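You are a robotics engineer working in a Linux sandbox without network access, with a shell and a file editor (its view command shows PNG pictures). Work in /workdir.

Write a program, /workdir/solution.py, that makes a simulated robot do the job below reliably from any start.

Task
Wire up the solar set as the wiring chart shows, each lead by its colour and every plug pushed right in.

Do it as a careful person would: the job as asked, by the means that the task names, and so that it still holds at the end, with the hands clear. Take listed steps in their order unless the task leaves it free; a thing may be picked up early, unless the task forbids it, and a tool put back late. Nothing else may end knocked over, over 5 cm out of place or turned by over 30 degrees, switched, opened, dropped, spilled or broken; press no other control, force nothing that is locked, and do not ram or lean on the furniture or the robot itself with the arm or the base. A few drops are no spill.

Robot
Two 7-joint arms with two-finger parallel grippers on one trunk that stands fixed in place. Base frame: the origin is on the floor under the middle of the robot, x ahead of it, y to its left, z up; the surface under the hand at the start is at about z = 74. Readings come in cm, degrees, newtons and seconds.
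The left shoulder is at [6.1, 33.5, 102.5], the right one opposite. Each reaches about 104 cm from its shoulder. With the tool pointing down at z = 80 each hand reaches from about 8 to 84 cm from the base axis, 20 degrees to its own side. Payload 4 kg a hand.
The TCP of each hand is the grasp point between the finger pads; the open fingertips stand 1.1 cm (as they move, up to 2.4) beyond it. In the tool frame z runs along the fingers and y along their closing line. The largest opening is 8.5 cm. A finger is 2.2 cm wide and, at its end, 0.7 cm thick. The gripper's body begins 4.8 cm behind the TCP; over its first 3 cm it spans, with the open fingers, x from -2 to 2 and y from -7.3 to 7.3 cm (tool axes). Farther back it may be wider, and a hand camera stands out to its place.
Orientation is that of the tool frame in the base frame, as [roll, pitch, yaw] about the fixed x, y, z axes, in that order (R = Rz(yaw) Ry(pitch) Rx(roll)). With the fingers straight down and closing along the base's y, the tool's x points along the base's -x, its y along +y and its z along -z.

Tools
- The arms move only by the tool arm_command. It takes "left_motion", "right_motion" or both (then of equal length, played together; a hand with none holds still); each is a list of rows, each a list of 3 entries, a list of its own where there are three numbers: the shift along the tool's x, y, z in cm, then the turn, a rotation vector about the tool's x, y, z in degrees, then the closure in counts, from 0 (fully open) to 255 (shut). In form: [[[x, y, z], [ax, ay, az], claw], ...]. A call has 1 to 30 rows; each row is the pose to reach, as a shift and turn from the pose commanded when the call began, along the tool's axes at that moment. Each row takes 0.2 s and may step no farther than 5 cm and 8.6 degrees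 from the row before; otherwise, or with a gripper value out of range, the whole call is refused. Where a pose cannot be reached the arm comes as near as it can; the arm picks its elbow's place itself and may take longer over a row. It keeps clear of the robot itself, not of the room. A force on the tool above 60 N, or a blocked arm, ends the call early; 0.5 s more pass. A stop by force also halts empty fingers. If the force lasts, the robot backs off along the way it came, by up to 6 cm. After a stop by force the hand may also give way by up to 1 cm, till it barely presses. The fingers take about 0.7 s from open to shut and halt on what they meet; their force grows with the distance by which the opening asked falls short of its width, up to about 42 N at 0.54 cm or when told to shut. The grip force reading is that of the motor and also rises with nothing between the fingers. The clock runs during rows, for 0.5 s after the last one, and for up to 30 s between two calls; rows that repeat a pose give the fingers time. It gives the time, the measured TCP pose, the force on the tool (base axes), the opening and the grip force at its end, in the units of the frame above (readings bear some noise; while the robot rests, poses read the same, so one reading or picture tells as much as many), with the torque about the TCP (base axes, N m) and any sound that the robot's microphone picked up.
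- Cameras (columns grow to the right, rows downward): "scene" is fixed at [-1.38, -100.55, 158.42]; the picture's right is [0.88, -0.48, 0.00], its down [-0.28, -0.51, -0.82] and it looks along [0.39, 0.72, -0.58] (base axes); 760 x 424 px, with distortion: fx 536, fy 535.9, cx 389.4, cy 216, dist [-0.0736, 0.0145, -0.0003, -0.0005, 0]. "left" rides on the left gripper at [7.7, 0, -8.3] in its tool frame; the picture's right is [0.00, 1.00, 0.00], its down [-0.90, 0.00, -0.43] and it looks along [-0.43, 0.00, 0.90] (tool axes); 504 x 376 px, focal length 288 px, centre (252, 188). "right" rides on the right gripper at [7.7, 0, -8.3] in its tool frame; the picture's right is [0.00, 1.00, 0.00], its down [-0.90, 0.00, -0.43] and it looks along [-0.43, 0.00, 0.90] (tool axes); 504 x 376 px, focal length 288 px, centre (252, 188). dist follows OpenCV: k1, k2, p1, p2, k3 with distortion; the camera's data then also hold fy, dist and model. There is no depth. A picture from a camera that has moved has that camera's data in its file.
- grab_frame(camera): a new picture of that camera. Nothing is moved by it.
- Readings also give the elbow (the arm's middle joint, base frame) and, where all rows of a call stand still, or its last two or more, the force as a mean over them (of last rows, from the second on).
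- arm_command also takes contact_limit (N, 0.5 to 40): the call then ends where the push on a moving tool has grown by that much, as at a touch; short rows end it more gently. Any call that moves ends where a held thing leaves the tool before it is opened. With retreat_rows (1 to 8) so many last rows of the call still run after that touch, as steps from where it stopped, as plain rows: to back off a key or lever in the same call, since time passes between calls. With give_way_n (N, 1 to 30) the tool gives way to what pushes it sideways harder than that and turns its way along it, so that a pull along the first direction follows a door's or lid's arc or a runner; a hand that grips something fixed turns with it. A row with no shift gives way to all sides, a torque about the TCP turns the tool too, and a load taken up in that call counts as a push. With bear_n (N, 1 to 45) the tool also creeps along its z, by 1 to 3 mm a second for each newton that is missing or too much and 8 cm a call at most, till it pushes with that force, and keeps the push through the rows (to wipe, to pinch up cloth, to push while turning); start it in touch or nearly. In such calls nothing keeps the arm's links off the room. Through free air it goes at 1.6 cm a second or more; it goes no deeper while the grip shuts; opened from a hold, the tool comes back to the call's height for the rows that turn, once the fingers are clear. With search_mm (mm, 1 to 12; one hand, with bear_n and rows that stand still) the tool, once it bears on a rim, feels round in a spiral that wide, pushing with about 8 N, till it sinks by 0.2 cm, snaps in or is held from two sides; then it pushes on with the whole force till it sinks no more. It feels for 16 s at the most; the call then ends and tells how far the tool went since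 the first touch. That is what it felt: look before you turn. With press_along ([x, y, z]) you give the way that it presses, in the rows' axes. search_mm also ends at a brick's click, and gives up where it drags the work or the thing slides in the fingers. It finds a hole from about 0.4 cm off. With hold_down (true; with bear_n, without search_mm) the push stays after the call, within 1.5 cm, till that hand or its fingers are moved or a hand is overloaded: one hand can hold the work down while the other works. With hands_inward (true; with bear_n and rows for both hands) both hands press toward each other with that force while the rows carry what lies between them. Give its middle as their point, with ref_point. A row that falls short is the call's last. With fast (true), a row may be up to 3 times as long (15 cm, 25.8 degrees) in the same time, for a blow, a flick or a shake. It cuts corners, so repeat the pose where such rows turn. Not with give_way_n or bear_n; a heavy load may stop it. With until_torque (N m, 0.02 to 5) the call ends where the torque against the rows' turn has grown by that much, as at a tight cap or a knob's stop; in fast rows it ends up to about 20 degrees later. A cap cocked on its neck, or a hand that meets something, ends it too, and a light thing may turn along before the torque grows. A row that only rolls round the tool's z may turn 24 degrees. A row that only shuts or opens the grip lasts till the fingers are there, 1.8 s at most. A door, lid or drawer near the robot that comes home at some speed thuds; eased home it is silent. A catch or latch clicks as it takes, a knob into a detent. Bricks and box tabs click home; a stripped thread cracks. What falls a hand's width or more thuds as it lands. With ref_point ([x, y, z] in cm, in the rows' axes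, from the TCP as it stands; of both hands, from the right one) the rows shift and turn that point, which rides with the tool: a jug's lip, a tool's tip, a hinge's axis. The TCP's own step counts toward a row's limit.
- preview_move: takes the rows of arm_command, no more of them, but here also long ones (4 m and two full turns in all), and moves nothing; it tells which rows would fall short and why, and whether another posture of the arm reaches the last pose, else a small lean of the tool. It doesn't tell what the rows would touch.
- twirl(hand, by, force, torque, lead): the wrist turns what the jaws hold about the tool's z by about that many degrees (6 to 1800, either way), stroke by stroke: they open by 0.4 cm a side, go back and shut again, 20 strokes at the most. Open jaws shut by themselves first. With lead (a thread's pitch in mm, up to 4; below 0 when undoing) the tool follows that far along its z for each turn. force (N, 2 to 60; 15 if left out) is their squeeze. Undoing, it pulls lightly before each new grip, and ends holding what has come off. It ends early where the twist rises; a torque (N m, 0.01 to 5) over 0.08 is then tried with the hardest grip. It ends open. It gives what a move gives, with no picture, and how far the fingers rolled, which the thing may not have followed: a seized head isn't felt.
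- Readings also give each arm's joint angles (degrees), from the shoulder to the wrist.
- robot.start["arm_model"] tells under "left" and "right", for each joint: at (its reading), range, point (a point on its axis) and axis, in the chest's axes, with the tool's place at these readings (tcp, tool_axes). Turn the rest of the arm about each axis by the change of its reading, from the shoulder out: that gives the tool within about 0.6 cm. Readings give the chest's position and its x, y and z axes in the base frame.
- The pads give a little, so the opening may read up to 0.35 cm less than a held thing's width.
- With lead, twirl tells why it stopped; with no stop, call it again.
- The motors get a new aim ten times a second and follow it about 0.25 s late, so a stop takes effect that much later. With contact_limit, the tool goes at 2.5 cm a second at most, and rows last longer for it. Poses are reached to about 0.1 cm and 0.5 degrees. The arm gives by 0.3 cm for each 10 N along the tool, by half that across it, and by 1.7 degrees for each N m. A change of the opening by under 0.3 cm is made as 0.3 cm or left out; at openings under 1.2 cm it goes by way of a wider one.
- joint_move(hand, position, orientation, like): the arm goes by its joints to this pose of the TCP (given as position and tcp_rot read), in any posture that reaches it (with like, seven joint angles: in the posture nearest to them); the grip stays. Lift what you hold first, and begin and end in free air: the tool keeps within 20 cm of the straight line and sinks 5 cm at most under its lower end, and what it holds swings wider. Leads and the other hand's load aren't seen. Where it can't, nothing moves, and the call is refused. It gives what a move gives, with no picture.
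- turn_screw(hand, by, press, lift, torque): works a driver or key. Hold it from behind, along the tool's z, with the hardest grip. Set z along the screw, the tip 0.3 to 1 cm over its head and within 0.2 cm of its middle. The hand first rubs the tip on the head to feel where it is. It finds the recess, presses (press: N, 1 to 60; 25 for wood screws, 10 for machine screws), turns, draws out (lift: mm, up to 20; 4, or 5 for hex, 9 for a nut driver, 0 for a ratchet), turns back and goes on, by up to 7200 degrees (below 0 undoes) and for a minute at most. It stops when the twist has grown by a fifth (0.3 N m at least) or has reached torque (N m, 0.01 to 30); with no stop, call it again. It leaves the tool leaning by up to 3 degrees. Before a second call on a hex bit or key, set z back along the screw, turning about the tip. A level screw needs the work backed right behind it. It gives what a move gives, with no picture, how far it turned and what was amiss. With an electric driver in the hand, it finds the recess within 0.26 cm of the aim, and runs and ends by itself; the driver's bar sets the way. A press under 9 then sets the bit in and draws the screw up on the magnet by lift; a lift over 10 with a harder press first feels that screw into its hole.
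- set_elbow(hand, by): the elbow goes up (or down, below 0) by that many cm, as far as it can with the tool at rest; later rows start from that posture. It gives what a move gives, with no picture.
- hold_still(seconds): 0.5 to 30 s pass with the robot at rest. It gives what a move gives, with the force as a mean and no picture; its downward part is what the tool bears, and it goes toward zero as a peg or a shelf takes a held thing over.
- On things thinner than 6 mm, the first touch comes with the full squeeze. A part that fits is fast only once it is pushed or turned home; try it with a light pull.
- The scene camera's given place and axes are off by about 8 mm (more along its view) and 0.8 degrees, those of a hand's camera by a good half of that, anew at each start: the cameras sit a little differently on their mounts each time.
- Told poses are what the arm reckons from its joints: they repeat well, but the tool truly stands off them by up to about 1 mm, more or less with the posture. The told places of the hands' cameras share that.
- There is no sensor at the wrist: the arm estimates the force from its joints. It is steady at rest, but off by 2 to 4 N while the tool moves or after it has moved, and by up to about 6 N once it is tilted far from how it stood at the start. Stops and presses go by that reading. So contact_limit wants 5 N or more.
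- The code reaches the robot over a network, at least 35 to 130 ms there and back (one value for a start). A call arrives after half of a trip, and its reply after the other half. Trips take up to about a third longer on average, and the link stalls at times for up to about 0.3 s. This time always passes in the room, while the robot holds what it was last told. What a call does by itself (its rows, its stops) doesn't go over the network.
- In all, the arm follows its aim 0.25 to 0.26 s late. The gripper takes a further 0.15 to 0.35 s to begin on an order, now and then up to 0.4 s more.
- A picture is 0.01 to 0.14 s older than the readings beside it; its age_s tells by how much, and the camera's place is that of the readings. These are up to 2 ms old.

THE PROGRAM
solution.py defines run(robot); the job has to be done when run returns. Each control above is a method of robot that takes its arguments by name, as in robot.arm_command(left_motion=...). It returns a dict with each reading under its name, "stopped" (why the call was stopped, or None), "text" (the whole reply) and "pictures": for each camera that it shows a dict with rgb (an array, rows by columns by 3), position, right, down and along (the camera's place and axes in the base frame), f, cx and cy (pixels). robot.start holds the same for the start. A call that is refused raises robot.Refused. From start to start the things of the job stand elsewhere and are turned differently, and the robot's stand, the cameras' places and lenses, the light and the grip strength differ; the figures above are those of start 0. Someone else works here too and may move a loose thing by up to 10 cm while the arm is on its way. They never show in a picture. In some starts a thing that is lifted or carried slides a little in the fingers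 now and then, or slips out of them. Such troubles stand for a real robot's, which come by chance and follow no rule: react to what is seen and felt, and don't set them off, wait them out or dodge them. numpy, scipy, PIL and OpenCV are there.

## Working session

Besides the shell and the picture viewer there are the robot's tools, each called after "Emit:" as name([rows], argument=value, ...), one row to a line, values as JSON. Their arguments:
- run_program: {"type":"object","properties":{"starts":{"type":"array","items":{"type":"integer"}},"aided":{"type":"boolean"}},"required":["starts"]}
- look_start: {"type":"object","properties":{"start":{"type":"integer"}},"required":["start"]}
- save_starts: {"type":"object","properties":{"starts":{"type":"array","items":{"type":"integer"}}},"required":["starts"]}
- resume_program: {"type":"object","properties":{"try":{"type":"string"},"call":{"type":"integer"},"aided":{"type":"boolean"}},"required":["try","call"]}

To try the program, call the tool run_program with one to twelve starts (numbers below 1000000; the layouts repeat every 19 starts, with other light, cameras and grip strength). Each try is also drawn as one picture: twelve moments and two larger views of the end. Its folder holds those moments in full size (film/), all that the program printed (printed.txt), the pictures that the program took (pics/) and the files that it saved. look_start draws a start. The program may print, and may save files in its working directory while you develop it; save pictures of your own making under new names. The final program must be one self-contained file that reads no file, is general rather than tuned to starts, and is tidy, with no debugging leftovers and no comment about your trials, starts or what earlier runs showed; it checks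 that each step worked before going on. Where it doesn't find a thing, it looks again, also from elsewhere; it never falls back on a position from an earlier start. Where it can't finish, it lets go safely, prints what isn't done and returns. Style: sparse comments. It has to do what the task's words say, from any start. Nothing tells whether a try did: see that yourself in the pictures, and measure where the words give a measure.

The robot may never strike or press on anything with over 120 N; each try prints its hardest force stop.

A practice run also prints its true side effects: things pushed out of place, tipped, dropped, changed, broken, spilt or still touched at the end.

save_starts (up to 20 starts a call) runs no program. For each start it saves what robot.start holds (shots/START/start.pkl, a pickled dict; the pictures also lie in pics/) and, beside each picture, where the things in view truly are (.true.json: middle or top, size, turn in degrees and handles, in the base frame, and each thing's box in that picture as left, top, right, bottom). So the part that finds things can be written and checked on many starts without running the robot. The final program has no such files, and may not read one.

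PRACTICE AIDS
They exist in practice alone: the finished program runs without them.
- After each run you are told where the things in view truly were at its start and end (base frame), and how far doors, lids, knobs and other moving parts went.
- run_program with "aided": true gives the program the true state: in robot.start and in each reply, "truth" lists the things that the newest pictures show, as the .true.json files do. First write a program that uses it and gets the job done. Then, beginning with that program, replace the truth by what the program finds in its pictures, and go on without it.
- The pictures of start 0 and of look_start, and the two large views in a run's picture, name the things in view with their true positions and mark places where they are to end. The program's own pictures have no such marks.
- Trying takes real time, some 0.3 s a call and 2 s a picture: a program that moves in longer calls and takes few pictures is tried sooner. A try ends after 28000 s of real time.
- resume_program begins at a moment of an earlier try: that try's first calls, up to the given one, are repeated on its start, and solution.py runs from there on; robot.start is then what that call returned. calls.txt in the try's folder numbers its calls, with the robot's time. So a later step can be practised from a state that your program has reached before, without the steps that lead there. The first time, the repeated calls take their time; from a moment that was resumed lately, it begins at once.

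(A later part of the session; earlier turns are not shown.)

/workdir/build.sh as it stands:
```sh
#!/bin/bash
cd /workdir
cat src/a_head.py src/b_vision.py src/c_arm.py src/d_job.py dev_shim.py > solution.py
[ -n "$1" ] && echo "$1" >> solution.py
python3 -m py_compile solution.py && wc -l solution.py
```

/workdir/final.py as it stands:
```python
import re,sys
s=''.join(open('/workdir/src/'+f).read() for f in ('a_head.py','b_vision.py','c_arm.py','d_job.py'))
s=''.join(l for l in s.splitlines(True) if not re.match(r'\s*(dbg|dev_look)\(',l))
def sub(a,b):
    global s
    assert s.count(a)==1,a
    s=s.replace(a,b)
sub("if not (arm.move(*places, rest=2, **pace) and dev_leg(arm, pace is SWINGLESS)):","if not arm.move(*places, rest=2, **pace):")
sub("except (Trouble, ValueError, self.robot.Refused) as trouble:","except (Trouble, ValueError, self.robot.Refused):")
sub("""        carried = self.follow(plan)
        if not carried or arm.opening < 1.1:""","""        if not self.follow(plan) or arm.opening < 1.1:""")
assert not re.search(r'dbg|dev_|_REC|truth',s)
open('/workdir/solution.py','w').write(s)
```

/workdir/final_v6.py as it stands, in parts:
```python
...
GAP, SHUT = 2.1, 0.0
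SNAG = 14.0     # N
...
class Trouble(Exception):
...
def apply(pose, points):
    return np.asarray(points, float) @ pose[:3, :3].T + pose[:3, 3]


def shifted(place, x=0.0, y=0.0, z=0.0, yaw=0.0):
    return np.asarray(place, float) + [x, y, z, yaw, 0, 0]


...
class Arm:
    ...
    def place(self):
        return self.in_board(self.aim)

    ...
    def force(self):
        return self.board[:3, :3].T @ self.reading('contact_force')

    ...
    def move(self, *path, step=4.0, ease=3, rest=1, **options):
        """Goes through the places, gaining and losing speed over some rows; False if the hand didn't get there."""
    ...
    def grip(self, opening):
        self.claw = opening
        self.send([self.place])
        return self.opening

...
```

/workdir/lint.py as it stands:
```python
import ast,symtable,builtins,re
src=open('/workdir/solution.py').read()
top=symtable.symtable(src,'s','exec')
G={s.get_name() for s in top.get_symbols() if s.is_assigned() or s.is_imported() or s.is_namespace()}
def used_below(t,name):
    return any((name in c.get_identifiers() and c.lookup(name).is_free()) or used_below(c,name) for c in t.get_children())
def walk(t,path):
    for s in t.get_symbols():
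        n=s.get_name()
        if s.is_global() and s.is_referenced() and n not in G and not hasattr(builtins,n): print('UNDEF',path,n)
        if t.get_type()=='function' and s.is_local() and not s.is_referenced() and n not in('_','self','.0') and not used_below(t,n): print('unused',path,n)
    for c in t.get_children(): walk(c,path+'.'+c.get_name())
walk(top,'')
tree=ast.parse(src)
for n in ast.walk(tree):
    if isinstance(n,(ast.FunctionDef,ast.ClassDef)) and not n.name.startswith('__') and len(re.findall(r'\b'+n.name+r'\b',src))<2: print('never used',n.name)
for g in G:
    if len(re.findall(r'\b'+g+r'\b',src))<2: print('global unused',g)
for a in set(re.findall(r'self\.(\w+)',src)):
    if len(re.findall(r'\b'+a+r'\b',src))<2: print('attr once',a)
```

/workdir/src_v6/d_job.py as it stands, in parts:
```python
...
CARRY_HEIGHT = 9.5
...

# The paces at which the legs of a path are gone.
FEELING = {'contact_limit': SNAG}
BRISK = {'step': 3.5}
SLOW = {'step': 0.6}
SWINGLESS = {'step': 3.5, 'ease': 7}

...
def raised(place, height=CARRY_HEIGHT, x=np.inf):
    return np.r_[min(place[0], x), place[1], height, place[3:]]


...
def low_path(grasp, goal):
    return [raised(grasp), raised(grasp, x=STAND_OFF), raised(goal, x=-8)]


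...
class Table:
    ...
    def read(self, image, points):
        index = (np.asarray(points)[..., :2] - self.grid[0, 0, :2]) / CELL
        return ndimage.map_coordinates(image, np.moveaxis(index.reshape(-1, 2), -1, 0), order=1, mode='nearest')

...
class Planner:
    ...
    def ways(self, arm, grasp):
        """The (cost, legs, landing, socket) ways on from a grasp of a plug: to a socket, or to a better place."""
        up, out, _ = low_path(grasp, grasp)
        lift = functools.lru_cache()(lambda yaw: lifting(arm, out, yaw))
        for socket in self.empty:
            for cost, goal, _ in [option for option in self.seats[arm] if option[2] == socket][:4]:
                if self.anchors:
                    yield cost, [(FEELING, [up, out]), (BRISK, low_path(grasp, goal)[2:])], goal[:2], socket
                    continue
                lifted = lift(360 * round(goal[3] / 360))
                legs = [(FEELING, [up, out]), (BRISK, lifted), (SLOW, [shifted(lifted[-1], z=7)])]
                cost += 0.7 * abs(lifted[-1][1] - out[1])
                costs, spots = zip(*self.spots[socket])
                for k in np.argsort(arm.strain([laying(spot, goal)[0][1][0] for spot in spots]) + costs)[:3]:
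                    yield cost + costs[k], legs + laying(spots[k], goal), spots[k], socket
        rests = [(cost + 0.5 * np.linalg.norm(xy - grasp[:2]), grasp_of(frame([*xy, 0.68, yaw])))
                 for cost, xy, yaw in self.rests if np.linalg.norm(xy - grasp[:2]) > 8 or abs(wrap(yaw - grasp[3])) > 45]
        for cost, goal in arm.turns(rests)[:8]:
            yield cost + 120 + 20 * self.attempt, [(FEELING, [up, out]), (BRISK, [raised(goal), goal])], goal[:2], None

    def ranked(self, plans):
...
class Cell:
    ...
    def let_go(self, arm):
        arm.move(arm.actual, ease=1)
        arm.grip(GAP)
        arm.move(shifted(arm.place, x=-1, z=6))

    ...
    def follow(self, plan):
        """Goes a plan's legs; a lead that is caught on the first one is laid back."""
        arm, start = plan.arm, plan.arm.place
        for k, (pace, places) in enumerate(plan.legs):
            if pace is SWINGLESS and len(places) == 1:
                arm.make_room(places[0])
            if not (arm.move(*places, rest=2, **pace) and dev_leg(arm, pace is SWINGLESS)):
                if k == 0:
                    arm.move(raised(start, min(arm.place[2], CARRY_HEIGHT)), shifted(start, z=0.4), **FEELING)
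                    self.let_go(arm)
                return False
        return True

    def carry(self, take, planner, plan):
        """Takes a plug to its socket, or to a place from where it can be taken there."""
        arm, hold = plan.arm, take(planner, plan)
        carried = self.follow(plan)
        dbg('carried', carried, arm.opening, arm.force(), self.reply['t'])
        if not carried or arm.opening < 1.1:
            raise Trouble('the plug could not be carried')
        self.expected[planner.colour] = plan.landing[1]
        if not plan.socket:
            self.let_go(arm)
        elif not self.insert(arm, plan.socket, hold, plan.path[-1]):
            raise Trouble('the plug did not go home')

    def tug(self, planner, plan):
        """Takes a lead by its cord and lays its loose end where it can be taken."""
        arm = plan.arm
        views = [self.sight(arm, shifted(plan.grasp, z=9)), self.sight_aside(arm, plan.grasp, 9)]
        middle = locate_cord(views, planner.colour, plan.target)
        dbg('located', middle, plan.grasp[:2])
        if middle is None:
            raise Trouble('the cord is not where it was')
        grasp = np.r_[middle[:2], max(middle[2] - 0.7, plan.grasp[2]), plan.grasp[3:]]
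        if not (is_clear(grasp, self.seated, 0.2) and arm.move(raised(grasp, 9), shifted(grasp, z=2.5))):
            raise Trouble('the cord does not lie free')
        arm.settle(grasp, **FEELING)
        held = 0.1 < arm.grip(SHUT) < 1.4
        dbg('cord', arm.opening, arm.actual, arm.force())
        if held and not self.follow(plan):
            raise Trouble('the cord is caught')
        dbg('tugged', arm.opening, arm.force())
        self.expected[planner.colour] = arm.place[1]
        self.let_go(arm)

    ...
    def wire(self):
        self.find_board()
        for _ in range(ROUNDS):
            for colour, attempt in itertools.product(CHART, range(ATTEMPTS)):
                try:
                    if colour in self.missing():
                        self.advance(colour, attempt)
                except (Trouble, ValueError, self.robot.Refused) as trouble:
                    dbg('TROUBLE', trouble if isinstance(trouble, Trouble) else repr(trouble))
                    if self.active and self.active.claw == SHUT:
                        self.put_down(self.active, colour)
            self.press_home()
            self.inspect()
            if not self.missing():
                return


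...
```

View /workdir/runs/032_start311/film.png

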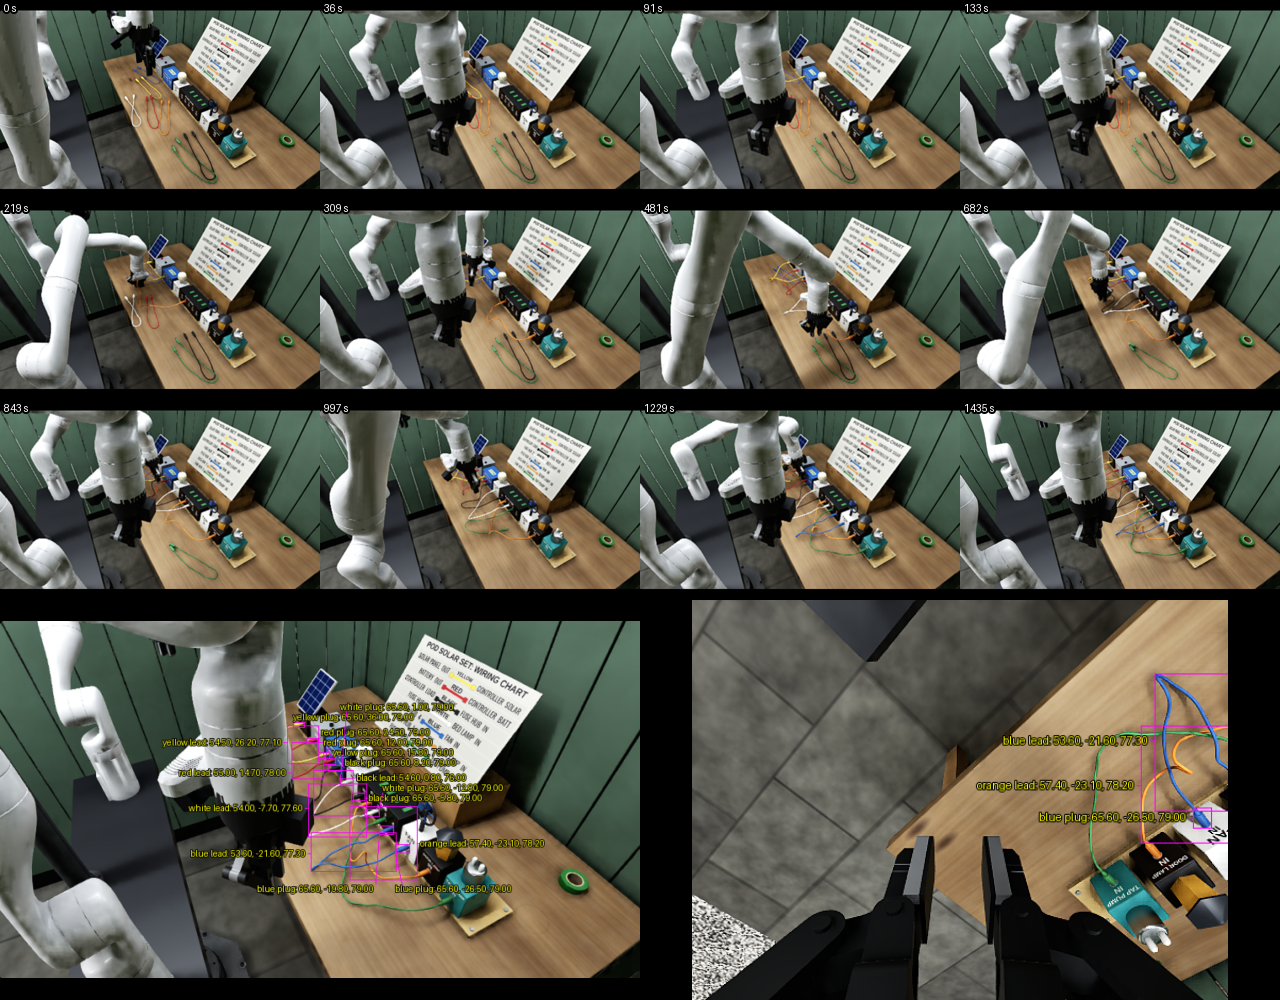

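```bash
cd /workdir && export OMP_NUM_THREADS=1 OPENBLAS_NUM_THREADS=1 && cat runs/032_start311/printed.txt | head -5; cat runs/032_start311/pics/942_right.json | head -c 600; echo; ls runs/032_start311/pics | grep png | tail -12 | tr '\n' ' '; cat t_depth.py | head -40; cat res.sh; cat dev_resume.py | head -60
```

```text
All leads are wired.
{"position": [45.52, -30.15, 98.99], "right": [0.3417, 0.9398, -0.0026], "down": [0.4667, -0.1673, 0.8685], "along": [0.8157, -0.2981, -0.4957], "f": 287.8, "cx": 252.0, "cy": 188.0, "age_s": 0.024}
726_right.png 729_right.png 741_right.png 746_right.png 749_right.png 922_left.png 925_left.png 928_left.png 931_left.png 934_left.png 937_left.png 942_right.png from rp import *
import glob
for d in sorted(glob.glob(f'runs/{sys.argv[1]}_*')):
    r=d.split('/')[1]; R=Replay(r); arm=[a for a in R.cell.arms if np.any(a.camera_error)][0]; H={s:[] for s in SOCKETS}
    for i,(n,kw,rep) in enumerate(R.L):
        for x in rep.get('truth',[]):
            if x['name'].endswith('plug') and n=='grab_frame':
                c=apply(np.linalg.inv(arm.board),x['centre'])
                for s,p in SOCKETS.items():
                    if abs(c[1]-p[1])<.6 and abs(c[2]-5)<.6 and c[0]>-2.6: H[s].append((i,c[0],x['tilt']))
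    m=np.median([h[-1][1] for h in H.values() if h])
    print(r[4:],round(m,2),[(s,[(i,round(float(v-m),2),t) for j,(i,v,t) in enumerate(h) if j==0 or abs(v-h[j-1][1])>.05][-4:]) for s,h in H.items() if h and h[-1][1]<m-.12])
#!/bin/bash
cd /workdir; ./build.sh; cat dev_resume.py >> solution.py; echo "RESUME=[$1]" >> solution.py; python3 -m py_compile solution.py


class _Done(BaseException): pass
class _Replay:
    def __init__(s, robot, name, n, more):
        s.r=robot; s.Refused=robot.Refused; s.n=n; s.i=0; s.more=more
        s.L=_pickle.load(open('/workdir/runs/%s/log.pkl'%name,'rb')); s.start=s.unpack(s.L[0][2])
    def unpack(s, r): return dict(r,pictures={c:dict(p,rgb=cv2.imdecode(p['rgb'],1)) for c,p in r.get('pictures',{}).items()})
    def __getattr__(s, name):
        def call(**kw):
            s.i+=1
            if s.i>s.n+s.more: raise _Done()
            if s.i>s.n: return getattr(s.r,name)(**kw)
            n,_,r=s.L[s.i]
            if name=="set_elbow" and n!=name:
                s.i-=1; j=s.i
                while "left_position" not in s.L[j][2]: j-=1
                return s.unpack(s.L[j][2])
            assert n==name,(s.i,n,name)
            if 'refused' in r: raise s.Refused(r['refused'])
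            return s.unpack(r)
        return call
_run2=run
def run(robot):
    for name,n,more in RESUME:
        L=_pickle.load(open('/workdir/runs/%s/log.pkl'%name,'rb'))
        if np.allclose(L[n][2]['left_position']+L[n][2]['right_position'],list(robot.start['left_position'])+list(robot.start['right_position']),atol=0.15): break
    else: return print('no match')
    try: _run2(_Replay(robot,name,n,more))
    except _Done: pass
    print('\n'.join(l[:150] for l in _OUT.getvalue().split('\n') if l and int(l[1:l.index(']')])>=n and ' free ' not in l))
```

```bash
cd /workdir && export OMP_NUM_THREADS=1 OPENBLAS_NUM_THREADS=1 && cat > t_end.py <<'E'
import sys,glob,json,cv2,numpy as np
run=sys.argv[1]; starts=sys.argv[2:]
rows=[]
for k in starts:
    fs=sorted(glob.glob(f'runs/{run}_start{k}/pics/*.png'),key=lambda f:int(f.split('/')[-1].split('_')[0]))[-7:]
    ims=[cv2.imread(fs[i])[60:260] for i in (3,4,6)]
    row=np.hstack(ims); cv2.putText(row,k,(4,22),0,0.8,(255,255,255),2); rows.append(row)
cv2.imwrite('view/end.png',np.vstack(rows))
E
python3 t_end.py 032 300 301 302 303 304 305 && cp view/end.png view/end_a.png && python3 t_end.py 032 306 307 308 309 310 311 && cp view/end.png view/end_b.png
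```

```text
(no output)
```

View /workdir/view/end_a.png

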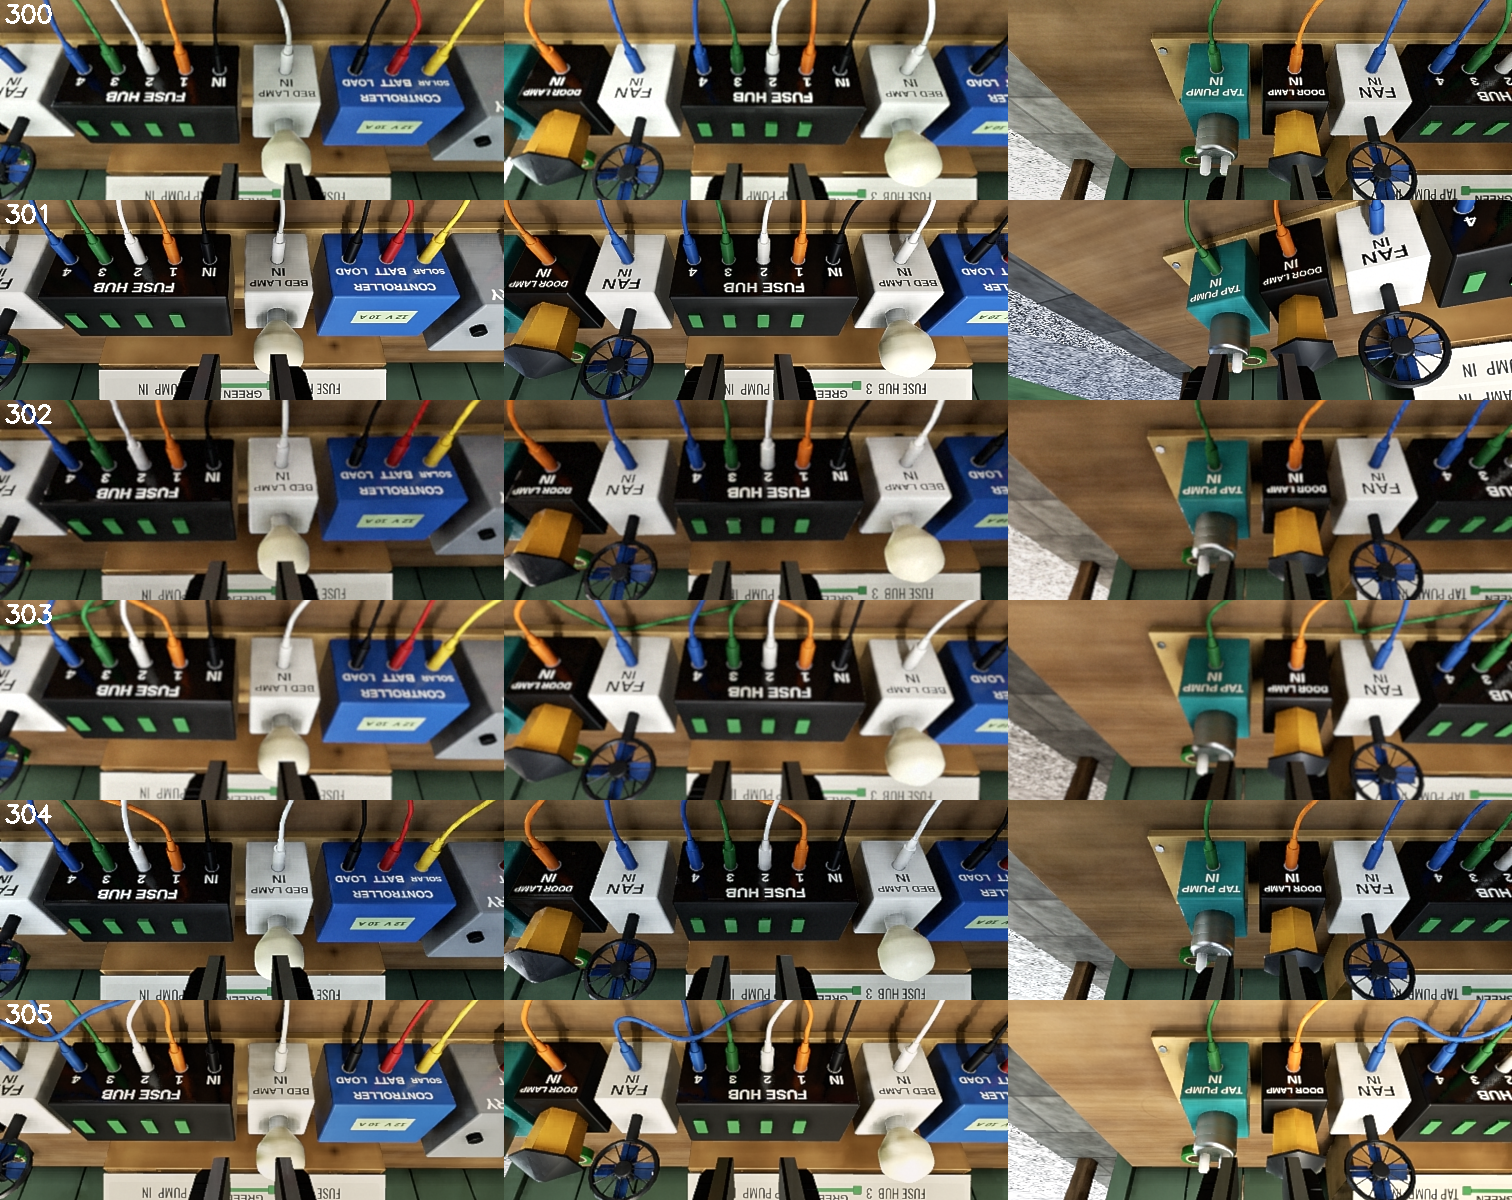

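View /workdir/view/end_b.png

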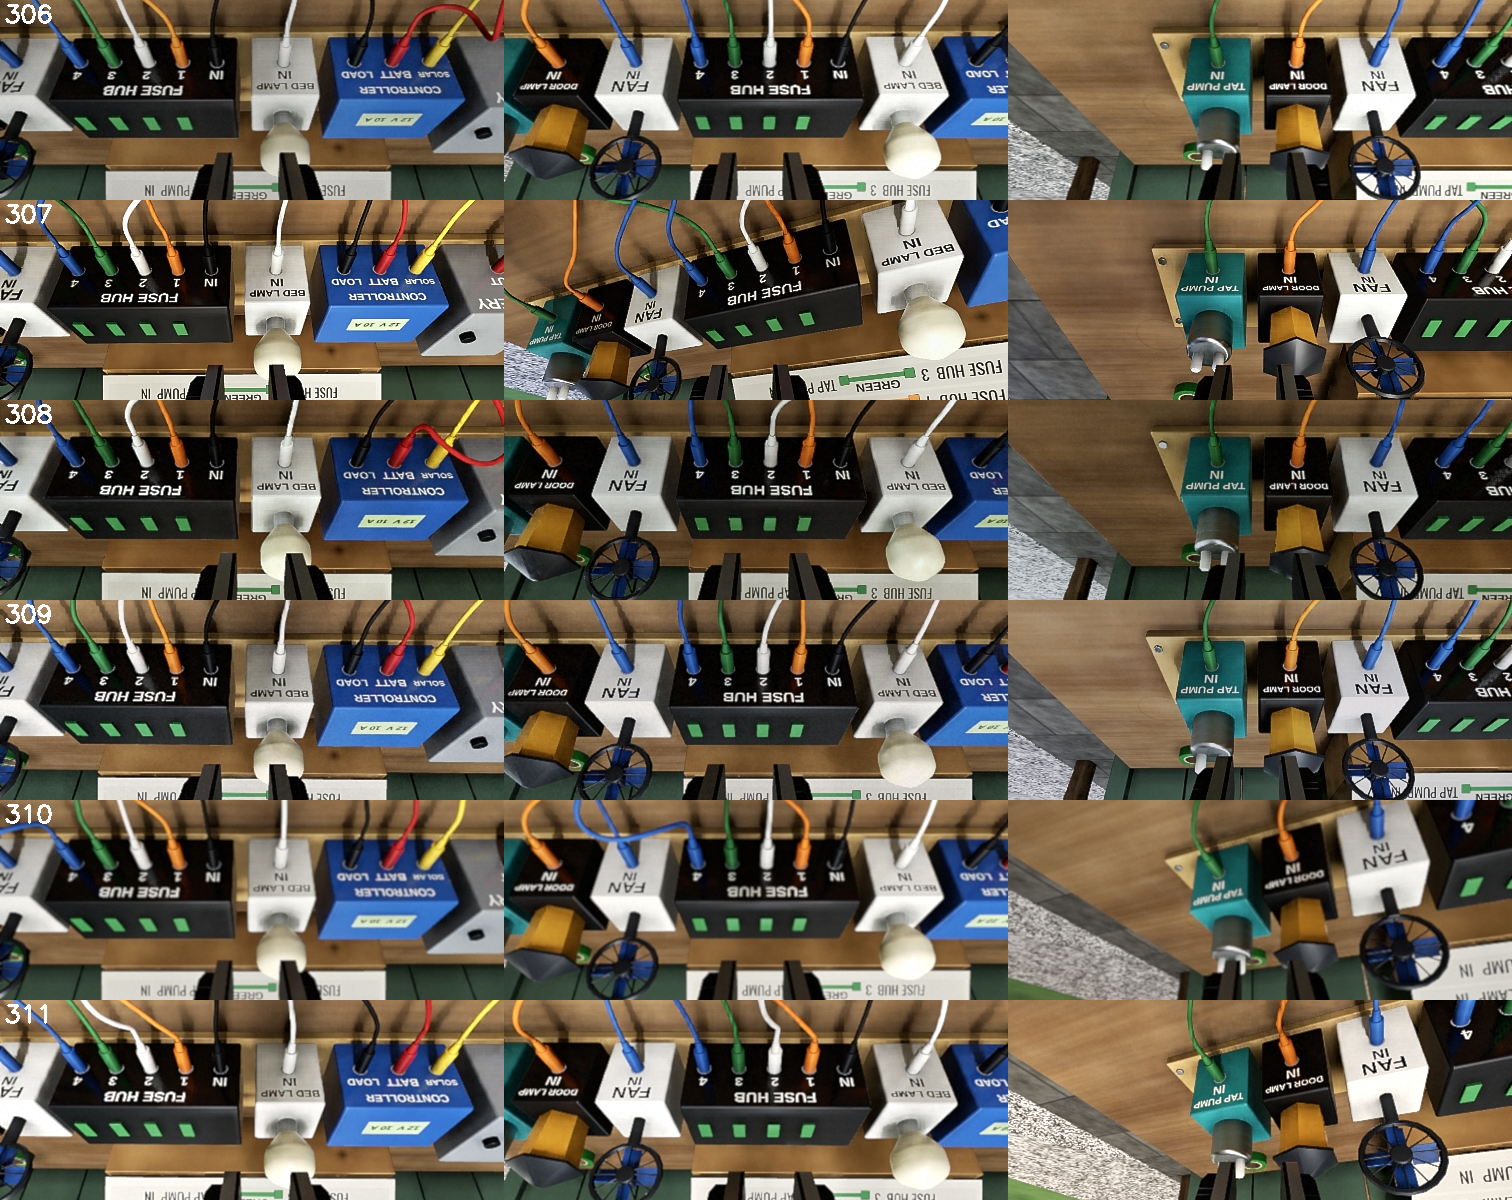

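```bash
cd /workdir && python3 - <<'E'
import os,re
d='runs/032_start311'
L=[l.split() for l in open(d+'/calls.txt')]
pics=sorted([f for f in os.listdir(d+'/pics') if f.endswith('png')],key=lambda f:int(f.split('_')[0]))
print(len(pics),[p[:-4] for p in pics])
out=[];prev=0
for n,t,_,name,*rest in L:
    t=float(t)
    if name=='grab_frame': out.append(f'\n#{n}@{t:.0f}:')
    elif name=='preview_move': pass
    else: out.append(('' if name=='arm_command' else name[0].upper())+f'{t-prev:.1f}'+(' '.join(rest)))
    prev=t
s=' '.join(out)
print('\n'.join(l for l in s.split('\n') if len(l.split())>4))
E
```

```text
103 ['000_scene', '000_left', '000_right', '006_left', '009_left', '012_left', '016_left', '019_left', '023_left', '026_left', '030_left', '037_left', '040_left', '069_left', '076_left', '079_left', '102_left', '108_left', '112_left', '137_left', '143_right', '146_right', '149_right', '153_right', '156_right', '159_right', '162_right', '168_right', '171_right', '191_right', '199_left', '202_left', '226_left', '234_left', '237_left', '257_left', '263_left', '266_left', '288_left', '294_left', '298_left', '318_right', '323_right', '327_right', '330_right', '334_right', '337_right', '340_right', '347_right', '351_right', '364_right', '370_right', '373_right', '394_right', '397_right', '400_right', '403_right', '408_left', '414_left', '417_left', '429_left', '453_left', '456_left', '461_right', '464_right', '471_right', '474_right', '486_right', '495_left', '498_left', '523_left', '526_left', '552_left', '558_left', '561_left', '583_right', '590_right', '593_right', '605_right', '611_right', '614_right', '627_right', '631_right', '634_right', '658_right', '662_right', '665_right', '685_left', '692_left', '695_left', '717_left', '726_right', '729_right', '741_right',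 '746_right', '749_right', '922_left', '925_left', '928_left', '931_left', '934_left', '937_left', '942_right']
#35@34: 2.0 2.2 1.1 4.9 6.1 3.7 3.3 5.6 2.3 1.2 1.1 1.2 1.1 0.9 1.2 1.5 2.8 J8.0 2.8 
#65@94: 2.0 2.1 1.4 1.1 4.8 3.4 2.3 1.4 1.1 1.1 1.2 1.1 1.0 1.1 1.5 3.7 
#92@133: 2.0 2.1 1.4 1.1 4.9 5.1 3.8 3.5 5.7 2.4 1.3 1.2 1.1 1.2 1.1 1.7 1.9 1.5 3.3 
#144@213: 2.1 2.1 1.2 4.8 4.5 4.4 2.3 1.2 1.1 1.1 1.2 0.9 1.2 1.5 3.5 
#172@259: 2.1 2.1 1.4 1.1 4.8 5.6 3.7 3.2 5.7 2.3 1.4 1.1 1.2 1.1 1.1 1.0 1.1 1.6 3.4 
#203@318: 2.1 2.1 1.4 1.1 4.8 4.6 4.3 2.3 1.2 1.1 1.2 1.1 1.0 0.9 1.5 2.6 
#230@359: 2.1 2.1 1.2 4.8 5.3 3.8 2.7 5.8 2.3 1.4 1.1 1.1 1.2 1.1 0.9 1.2 1.5 3.3 
#259@410: 2.0 2.1 1.4 1.1 4.8 3.8 2.3 1.2 1.1 1.1 1.2 0.9 1.2 1.5 4.4 2.8 
#309@481: 2.0 2.1 1.1 8.3 9.3 3.1 1.0 1.1 1.5 3.2 
#330@528: 2.1 2.1 1.1 7.1 3.9 3.8 2.7 5.5 2.4 1.1 1.2 1.1 1.1 1.1 1.2 1.5 3.1 
#372@592: 2.1 2.0 1.3 10.7 2.4 0.9 1.1 1.6 4.0 
#383@618: 2.6 3.4 1.1 1.1 1.2 1.5 5.0 3.7 3.8 3.1 5.6 2.3 1.1 1.2 1.1 1.0 1.1 1.5 3.1 
#426@685: 2.1 2.0 1.3 8.5 2.4 0.9 1.1 1.6 4.6 4.3 
#449@727: 2.1 2.1 1.2 4.8 4.3 2.3 1.2 1.1 1.8 1.5 1.2 1.1 1.1 1.0 1.1 1.7 1.2 1.9 1.0 1.1 1.5 2.3 
#476@768: 3.1 3.4 1.1 1.2 1.1 1.5 5.0 3.8 3.7 4.2 5.5 2.3 1.4 1.1 1.1 1.2 1.1 1.0 0.9 1.5 3.1 
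#510@826: 2.3 2.2 1.3 1.1 4.8 4.5 2.4 1.3 1.2 1.1 1.2 1.1 1.1 1.0 1.1 1.5 4.2 2.5 
#541@876: 2.1 2.0 1.4 17.4 3.1 1.0 1.1 1.5 3.2 
#561@923: 2.0 2.1 1.4 4.8 3.0 4.1 0.9 2.5 2.0 1.9 
#580@953: 2.0 2.1 1.3 1.2 4.9 4.3 3.8 4.7 5.3 2.3 1.4 1.1 1.1 1.2 1.1 1.0 1.1 1.5 2.8 J7.4 2.9 
#610@1013: 2.0 2.1 1.4 1.1 5.2 2.5 2.4 1.3 1.1 1.2 1.1 1.2 0.9 1.1 1.6 3.6 2.6 
#639@1054: 2.0 2.1 1.4 1.1 4.9 6.1 3.8 S2.2 4.2 5.5 2.4 1.3 1.2 1.1 1.1 1.2 0.9 1.2 1.5 3.1 
#672@1115: 2.1 2.0 1.3 1.1 19.5 2.3 1.0 1.1 1.6 5.3 
#692@1162: 2.1 2.2 1.4 1.1 4.9 4.1 2.4 1.1 1.1 1.2 1.1 1.0 1.1 1.5 3.8 3.7 2.6 1.3 1.2 1.1 1.1 1.2 0.9 1.2 1.5 2.5 2.5 1.4 1.1 1.1 1.2 1.1 1.0 1.1 1.5 3.5 2.6 1.3 1.2 1.1 1.2 0.9 1.1 1.6 3.2 2.5 1.2 1.1 1.1 1.2 1.7 1.9 1.5 3.2 2.5 1.2 1.1 1.1 1.2 1.7 1.1 2.4 3.3 2.6 1.3 1.4 1.1 1.1 1.2 1.0 1.1 1.5 3.3 2.6 1.3 1.2 1.1 1.1 1.2 0.9 1.1 1.6 3.2 2.6 1.1 1.2 1.1 1.1 1.0 1.1 1.6 4.7 4.2 2.5 1.3 1.2 1.1 1.2 1.1 0.9 1.2 1.5 3.1 2.6 1.3 1.2 1.1 1.1 1.2 0.9 1.2 1.5 2.1 2.5 1.2 1.1 1.1 1.2 0.9 1.2 1.5 3.3 2.6 1.1 1.1 1.2 1.1 0.9 1.2 1.5 3.5 2.6 1.1 1.2 1.1 1.1 1.0 1.1 1.6 3.5 2.6 1.1 1.2 1.1 1.2 0.9 1.1 1.6 3.6 3.0 
```

```bash
cd /workdir && python3 - <<'E'
import cv2,numpy as np
d='runs/032_start311/pics/'
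ims=[cv2.imread(d+n+'.png') for n in ('583_right','590_right','593_right','605_right','611_right','614_right')]
cv2.imwrite('view/a.png',np.vstack([np.hstack(ims[:3]),np.hstack(ims[3:])]))
E
sed -n 555,575p runs/032_start311/calls.txt | tr '\n' ';'
```

```text
555 917.0 s arm_command;556 920.5 s arm_command;557 920.5 s preview_move;558 920.6 s grab_frame;559 920.8 s preview_move;560 922.5 s arm_command;561 922.6 s grab_frame;562 924.6 s arm_command;563 926.7 s arm_command;564 928.1 s arm_command;565 932.9 s arm_command;566 935.9 s arm_command;567 940.0 s arm_command;568 940.9 s arm_command;569 943.4 s arm_command;570 945.4 s arm_command;571 945.5 s preview_move;572 947.4 s arm_command;573 947.5 s grab_frame;574 948.3 s preview_move;575 951.0 s arm_command;
```

View /workdir/view/a.png

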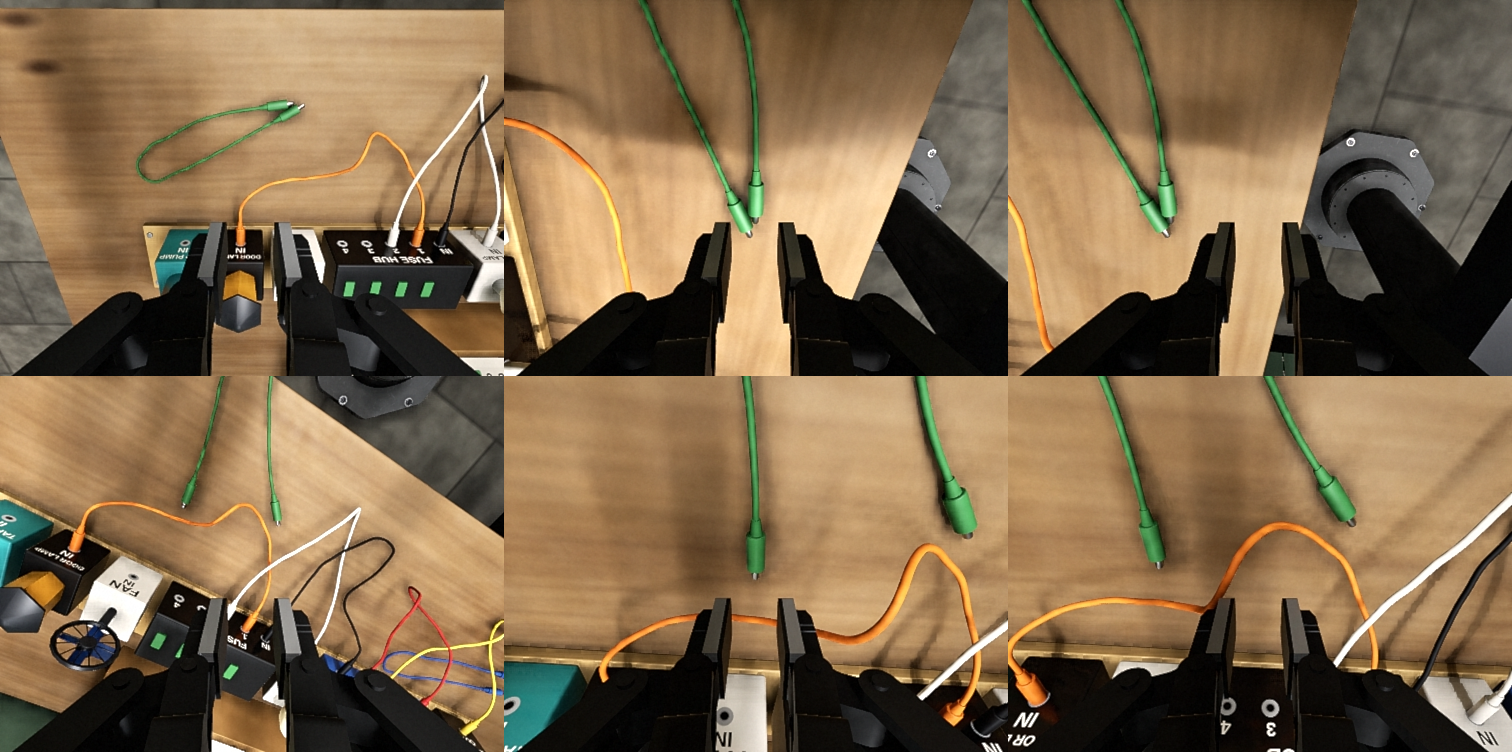

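```bash
cd /workdir && cat > solution.py <<'E'
def run(robot):
    print(robot.start['text'])
    for camera in ('scene', 'right', 'left'):
        robot.grab_frame(camera=camera)
E
```

```text
(no output)
```

Emit:
resume_program(try="runs/032_start311", call=566)

```text
start 311: the program ran to its end; ended at 936 s after 3 calls; force stops 1, the hardest at 72 N; side effects: wv green b is still touched; wv orange lead is still touched; picture: runs/033_start311/film.png
truly, at the start (base frame, cm): yellow lead middle [56.4, 13.4, 74.3]; yellow plug middle [52.1, 25.7, 74.6], turned 16.0 degrees; yellow plug middle [56.2, 26.4, 74.6], turned -179.0 degrees; red lead middle [48.7, -5.9, 74.3]; red plug middle [50.8, 6.4, 74.6], turned 145.0 degrees; red plug middle [53.8, 6.3, 74.6], turned -7.0 degrees; black lead middle [57.5, -39.5, 74.3]; black plug middle [57.1, -26.5, 74.6], turned 158.0 degrees; black plug middle [61.2, -27.2, 74.6], turned 173.0 degrees; white lead middle [40.6, -0.5, 74.4]; white plug middle [40.3, 12.0, 74.6], turned -30.0 degrees; white plug middle [44.7, 11.6, 74.6], turned 163.0 degrees; blue lead middle [60.8, 26.5, 74.3]; blue plug middle [54.9, 38.0, 74.6], turned -169.0 degrees; blue plug middle [58.8, 39.3, 74.6], turned 111.0 degrees; orange lead middle [52.9, -12.3, 74.3]
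truly, at the end (base frame, cm): yellow lead middle [54.6, 26.4, 77.1]; yellow plug middle [65.6, 36.0, 79.0], turned 90.0 degrees; red lead middle [55.0, 14.3, 78.0]; red plug middle [65.6, 24.5, 79.0], turned 69.0 degrees; black lead middle [54.6, 0.8, 76.2]; black plug middle [65.6, -5.8, 79.0], turned 90.0 degrees; white lead middle [55.4, -8.8, 79.7]; white plug middle [65.6, 1.0, 79.0], turned -89.0 degrees; white plug middle [65.6, -12.8, 79.0], turned 80.0 degrees; blue lead middle [60.7, 26.4, 74.3]; blue plug middle [55.0, 38.0, 74.6], turned -172.0 degrees; blue plug middle [58.8, 39.3, 74.6], turned 110.0 degrees; orange lead middle [58.8, -22.7, 86.8]; orange plug middle [65.5, -9.5, 79.1], turned -175.0 degrees; orange plug middle [65.5, -34.4, 79.1], turned 70.0 degrees; green lead middle [46.3, -25.7, 80.7]
t: 935.9
left_position: [30.16, 42.24, 110.26]
left_tcp_rot: [-179.9, -0.4, -135.2]
left_contact_force: [-1.7, -1.6, 2.7]
left_wrist_torque: [0.27, -0.2, 0.03]
left_opening: 2.17
left_finger_force: 0.0
left_joint angles: [-34.5, -7.1, -10.9, 102.4, -1.6, 84.8, 158.9]
left_elbow: [1.3, 30.39, 144.21]
right_position: [54.79, -24.19, 95.02]
right_tcp_rot: [178.3, 22.2, 178.4]
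right_contact_force: [9.6, 6.6, -14.1]
right_wrist_torque: [-0.17, -0.07, -0.13]
right_opening: 1.19
right_finger_force: 31.0
right_joint angles: [-15.3, 22.0, -36.6, 108.2, 32.2, 35.7, 138.5]
right_elbow: [20.68, -37.71, 141.6]
right joints allow a turn about the tool's z of: [360.0, -70.0]
chest position: [0.04, 0.02, 102.5]
chest axes: [[1.0, 0.0, -0.0005], [0.0, 1.0, -0.0001], [0.0005, 0.0001, 1.0]]
stops so far: 1, the hardest at 72 N
stopped in row 8 (right hand): the force on the tool passed its limit at 72 N (the readings are from after the stop); the commanded pose is now the measured one
```

```bash
cd /workdir && cp final_v6.py solution.py; ls -d runs/03*; ls runs/033*/pics | tail -8
```

```text
runs/032_start300
runs/032_start301
runs/032_start302
runs/032_start303
runs/032_start304
runs/032_start305
runs/032_start306
runs/032_start307
runs/032_start308
runs/032_start309
runs/032_start310
runs/032_start311
runs/033_start311
621_scene.json
621_scene.png
622_right.json
622_right.png
623_left.json
623_left.png
```

```bash
cd /workdir && cmp solution.py final_v6.py && echo restored && python3 - <<'E'
import cv2,numpy as np
d='runs/033_start311/pics/'
s=cv2.imread(d+'621_scene.png'); r=cv2.imread(d+'622_right.png')
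s=cv2.resize(s[80:400,250:620],None,fx=2.35,fy=2.35,interpolation=cv2.INTER_CUBIC)
r=cv2.resize(r,None,fx=1.5,fy=1.5)
H=max(s.shape[0],r.shape[0])
pad=lambda i:np.pad(i,((0,H-i.shape[0]),(0,0),(0,0)))
cv2.imwrite('view/a.png',np.hstack([pad(s),pad(r)]))
E
```

```text
restored
```

View /workdir/view/a.png

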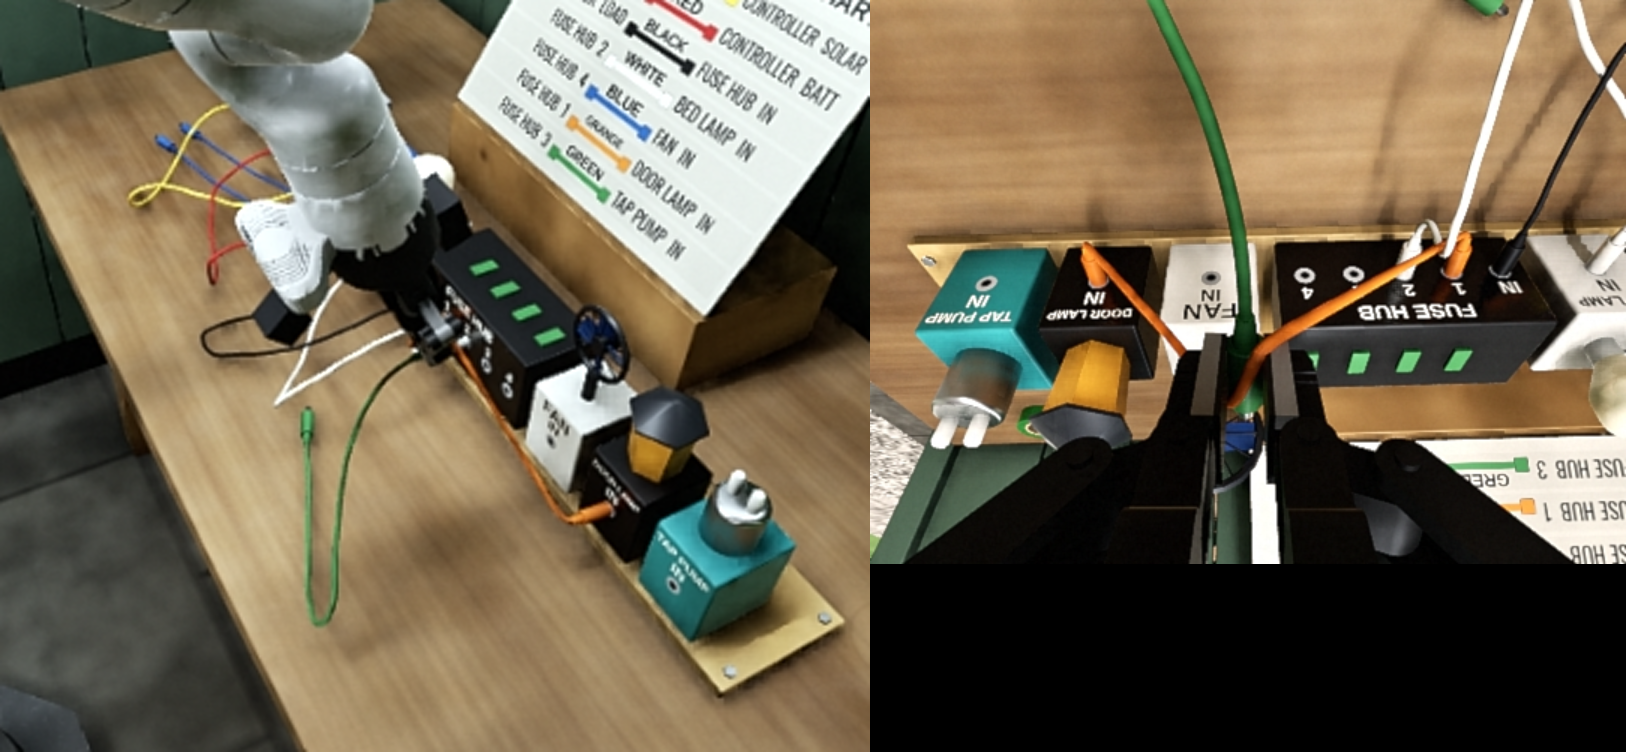

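```bash
cd /workdir && python3 - <<'E'
def sub(f,a,b):
    p='src/'+f; s=open(p).read(); assert s.count(a)==1,a; open(p,'w').write(s.replace(a,b))
sub('d_job.py',"""# The paces at which the legs of a path are gone.
FEELING = {'contact_limit': SNAG}
BRISK = {'step': 3.5}
SLOW = {'step': 0.6}
""","""# The paces at which the legs of a path are gone; the hand feels its way wherever it may draw a wired cord taut.
FEELING = {'contact_limit': SNAG}
BRISK = {'step': 3.5}
""")
sub('d_job.py',"[(FEELING, [up, out]), (BRISK, low_path(grasp, goal)[2:])]","[(FEELING, [up, out]), (FEELING, low_path(grasp, goal)[2:])]")
sub('d_job.py',"[(FEELING, [up, out]), (BRISK, lifted), (SLOW, [shifted(lifted[-1], z=7)])]","[(FEELING, [up, out]), (FEELING, [*lifted, shifted(lifted[-1], z=7)])]")
sub('d_job.py',"""            yield cost + 120 + 20 * self.attempt, [(FEELING, [up, out]), (BRISK, [raised(goal), goal])], goal[:2], None
""","""            legs = [(FEELING, [up, out]), (FEELING, [raised(goal), goal])]
            yield cost + 120 + 20 * self.attempt, legs, goal[:2], None
""")
sub('d_job.py',"""                if k == 0:
                    arm.move(raised(start, min(arm.place[2], CARRY_HEIGHT)), shifted(start, z=0.4), **FEELING)
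                    self.let_go(arm)
                return False
        return True
""","""                reason = self.reply['stopped'] or 'the hand was held back'
                if k == 0:
                    arm.move(raised(start, min(arm.place[2], CARRY_HEIGHT)), shifted(start, z=0.4), **FEELING)
                    self.let_go(arm)
                raise Trouble(reason)
""")
sub('d_job.py',"""        carried = self.follow(plan)
        dbg('carried', carried, arm.opening, arm.force(), self.reply['t'])
        if not carried or arm.opening < 1.1:
            raise Trouble('the plug could not be carried')
""","""        self.follow(plan)
        dbg('carried', arm.opening, arm.force(), self.reply['t'])
        if arm.opening < 1.1:
            raise Trouble('the plug slipped in the fingers')
""")
sub('d_job.py',"""        held = 0.1 < arm.grip(SHUT) < 1.4
        dbg('cord', arm.opening, arm.actual, arm.force())
        if held and not self.follow(plan):
            raise Trouble('the cord is caught')
""","""        if 0.1 < arm.grip(SHUT) < 1.4:
            dbg('cord', arm.opening, arm.actual, arm.force())
            self.follow(plan)
""")
sub('d_job.py',"""                    dbg('TROUBLE', trouble if isinstance(trouble, Trouble) else repr(trouble))
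""","""                    dbg('TROUBLE', trouble if isinstance(trouble, Trouble) else repr(trouble))
                    print(f'Setback with the {colour} lead: {trouble}.')
""")
s=open('final.py').read()
a=s.index('sub("except (Trouble'); b=s.index('assert not re.search')
open('final.py','w').write(s[:a]+s[b:])
E
python3 final.py && python3 -m py_compile solution.py && python3 lint.py | grep -v '^unused'; awk 'length>122{print FNR": "length}' solution.py; diff final_v6.py solution.py; cp solution.py final_v7.py
cat > solution.py <<'E'
import numpy as np
from scipy.spatial.transform import Rotation
def run(robot):
    r = robot.start
    print(r['right_position'], r['right_contact_force'])
    up = Rotation.from_euler('xyz', r['right_tcp_rot'], degrees=True).inv().apply([0, 0, 1])
    rows = [[(up * k * 3.5).tolist(), [0, 0, k * 0.0], 255] for k in range(1, 8)]
    r = robot.arm_command(right_motion=rows, contact_limit=14)
    print(r['right_position'], r['right_contact_force'], r['right_opening'], r['stopped'])
E
```

```text
never used run
global unused run
714c714
< # The paces at which the legs of a path are gone.
---
> # The paces at which the legs of a path are gone; the hand feels its way wherever it may draw a wired cord taut.
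717d716
< SLOW = {'step': 0.6}
880c879
<                     yield cost, [(FEELING, [up, out]), (BRISK, low_path(grasp, goal)[2:])], goal[:2], socket
---
>                     yield cost, [(FEELING, [up, out]), (FEELING, low_path(grasp, goal)[2:])], goal[:2], socket
883c882
<                 legs = [(FEELING, [up, out]), (BRISK, lifted), (SLOW, [shifted(lifted[-1], z=7)])]
---
>                 legs = [(FEELING, [up, out]), (FEELING, [*lifted, shifted(lifted[-1], z=7)])]
891c890,891
<             yield cost + 120 + 20 * self.attempt, [(FEELING, [up, out]), (BRISK, [raised(goal), goal])], goal[:2], None
---
>             legs = [(FEELING, [up, out]), (FEELING, [raised(goal), goal])]
>             yield cost + 120 + 20 * self.attempt, legs, goal[:2], None
1200a1201
>                 reason = self.reply['stopped'] or 'the hand was held back'
1204,1205c1205
<                 return False
<         return True
---
>                 raise Trouble(reason)
1210,1211c1210,1212
<         if not self.follow(plan) or arm.opening < 1.1:
<             raise Trouble('the plug could not be carried')
---
>         self.follow(plan)
>         if arm.opening < 1.1:
>             raise Trouble('the plug slipped in the fingers')
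1229,1231c1230,1231
<         held = 0.1 < arm.grip(SHUT) < 1.4
<         if held and not self.follow(plan):
<             raise Trouble('the cord is caught')
---
>         if 0.1 < arm.grip(SHUT) < 1.4:
>             self.follow(plan)
1283c1283,1284
<                 except (Trouble, ValueError, self.robot.Refused):
---
>                 except (Trouble, ValueError, self.robot.Refused) as trouble:
>                     print(f'Setback with the {colour} lead: {trouble}.')
```

Emit:
resume_program(try="runs/032_start311", call=565)

```text
start 311: the program ran to its end; ended at 936 s after 1 calls; force stops 0; side effects: wv green b is still touched; wv orange lead is still touched; picture: runs/034_start311/film.png
truly, at the start (base frame, cm): yellow lead middle [56.4, 13.4, 74.3]; yellow plug middle [52.1, 25.7, 74.6], turned 16.0 degrees; yellow plug middle [56.2, 26.4, 74.6], turned -179.0 degrees; red lead middle [48.7, -5.9, 74.3]; red plug middle [50.8, 6.4, 74.6], turned 145.0 degrees; red plug middle [53.8, 6.3, 74.6], turned -7.0 degrees; black lead middle [57.5, -39.5, 74.3]; black plug middle [57.1, -26.5, 74.6], turned 158.0 degrees; black plug middle [61.2, -27.2, 74.6], turned 173.0 degrees; white lead middle [40.6, -0.5, 74.4]; white plug middle [40.3, 12.0, 74.6], turned -30.0 degrees; white plug middle [44.7, 11.6, 74.6], turned 163.0 degrees; blue lead middle [60.8, 26.5, 74.3]; blue plug middle [54.9, 38.0, 74.6], turned -169.0 degrees; blue plug middle [58.8, 39.3, 74.6], turned 111.0 degrees; orange lead middle [52.9, -12.3, 74.3]
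truly, at the end (base frame, cm): yellow lead middle [54.6, 26.4, 77.1]; yellow plug middle [65.6, 15.8, 79.0], turned -76.0 degrees; yellow plug middle [65.6, 36.0, 79.0], turned 90.0 degrees; red lead middle [55.0, 14.3, 78.0]; red plug middle [65.6, 12.0, 79.0], turned -90.0 degrees; red plug middle [65.6, 24.5, 79.0], turned 69.0 degrees; black lead middle [54.6, 0.8, 76.1]; black plug middle [65.6, 8.2, 79.0], turned -90.0 degrees; black plug middle [65.6, -5.8, 79.0], turned 90.0 degrees; white lead middle [54.5, -7.9, 79.2]; white plug middle [65.6, 1.0, 79.0], turned -89.0 degrees; white plug middle [65.6, -12.8, 79.0], turned 79.0 degrees; blue lead middle [60.7, 26.4, 74.3]; blue plug middle [55.0, 38.0, 74.6], turned -172.0 degrees; blue plug middle [58.8, 39.3, 74.6], turned 110.0 degrees; orange lead middle [57.9, -22.8, 85.0]
[53.35, -25.34, 85.9] [-1.0, 1.5, -0.9]
[53.67, -24.71, 92.17] [4.7, 4.2, -4.0] 1.19 stopped in row 3 (right hand): the force on the tool changed by as much as was asked; the commanded pose now lies on the row's line, as far along as the tool got
```

```bash
cd /workdir && cp final_v7.py solution.py
```

```text
(no output)
```

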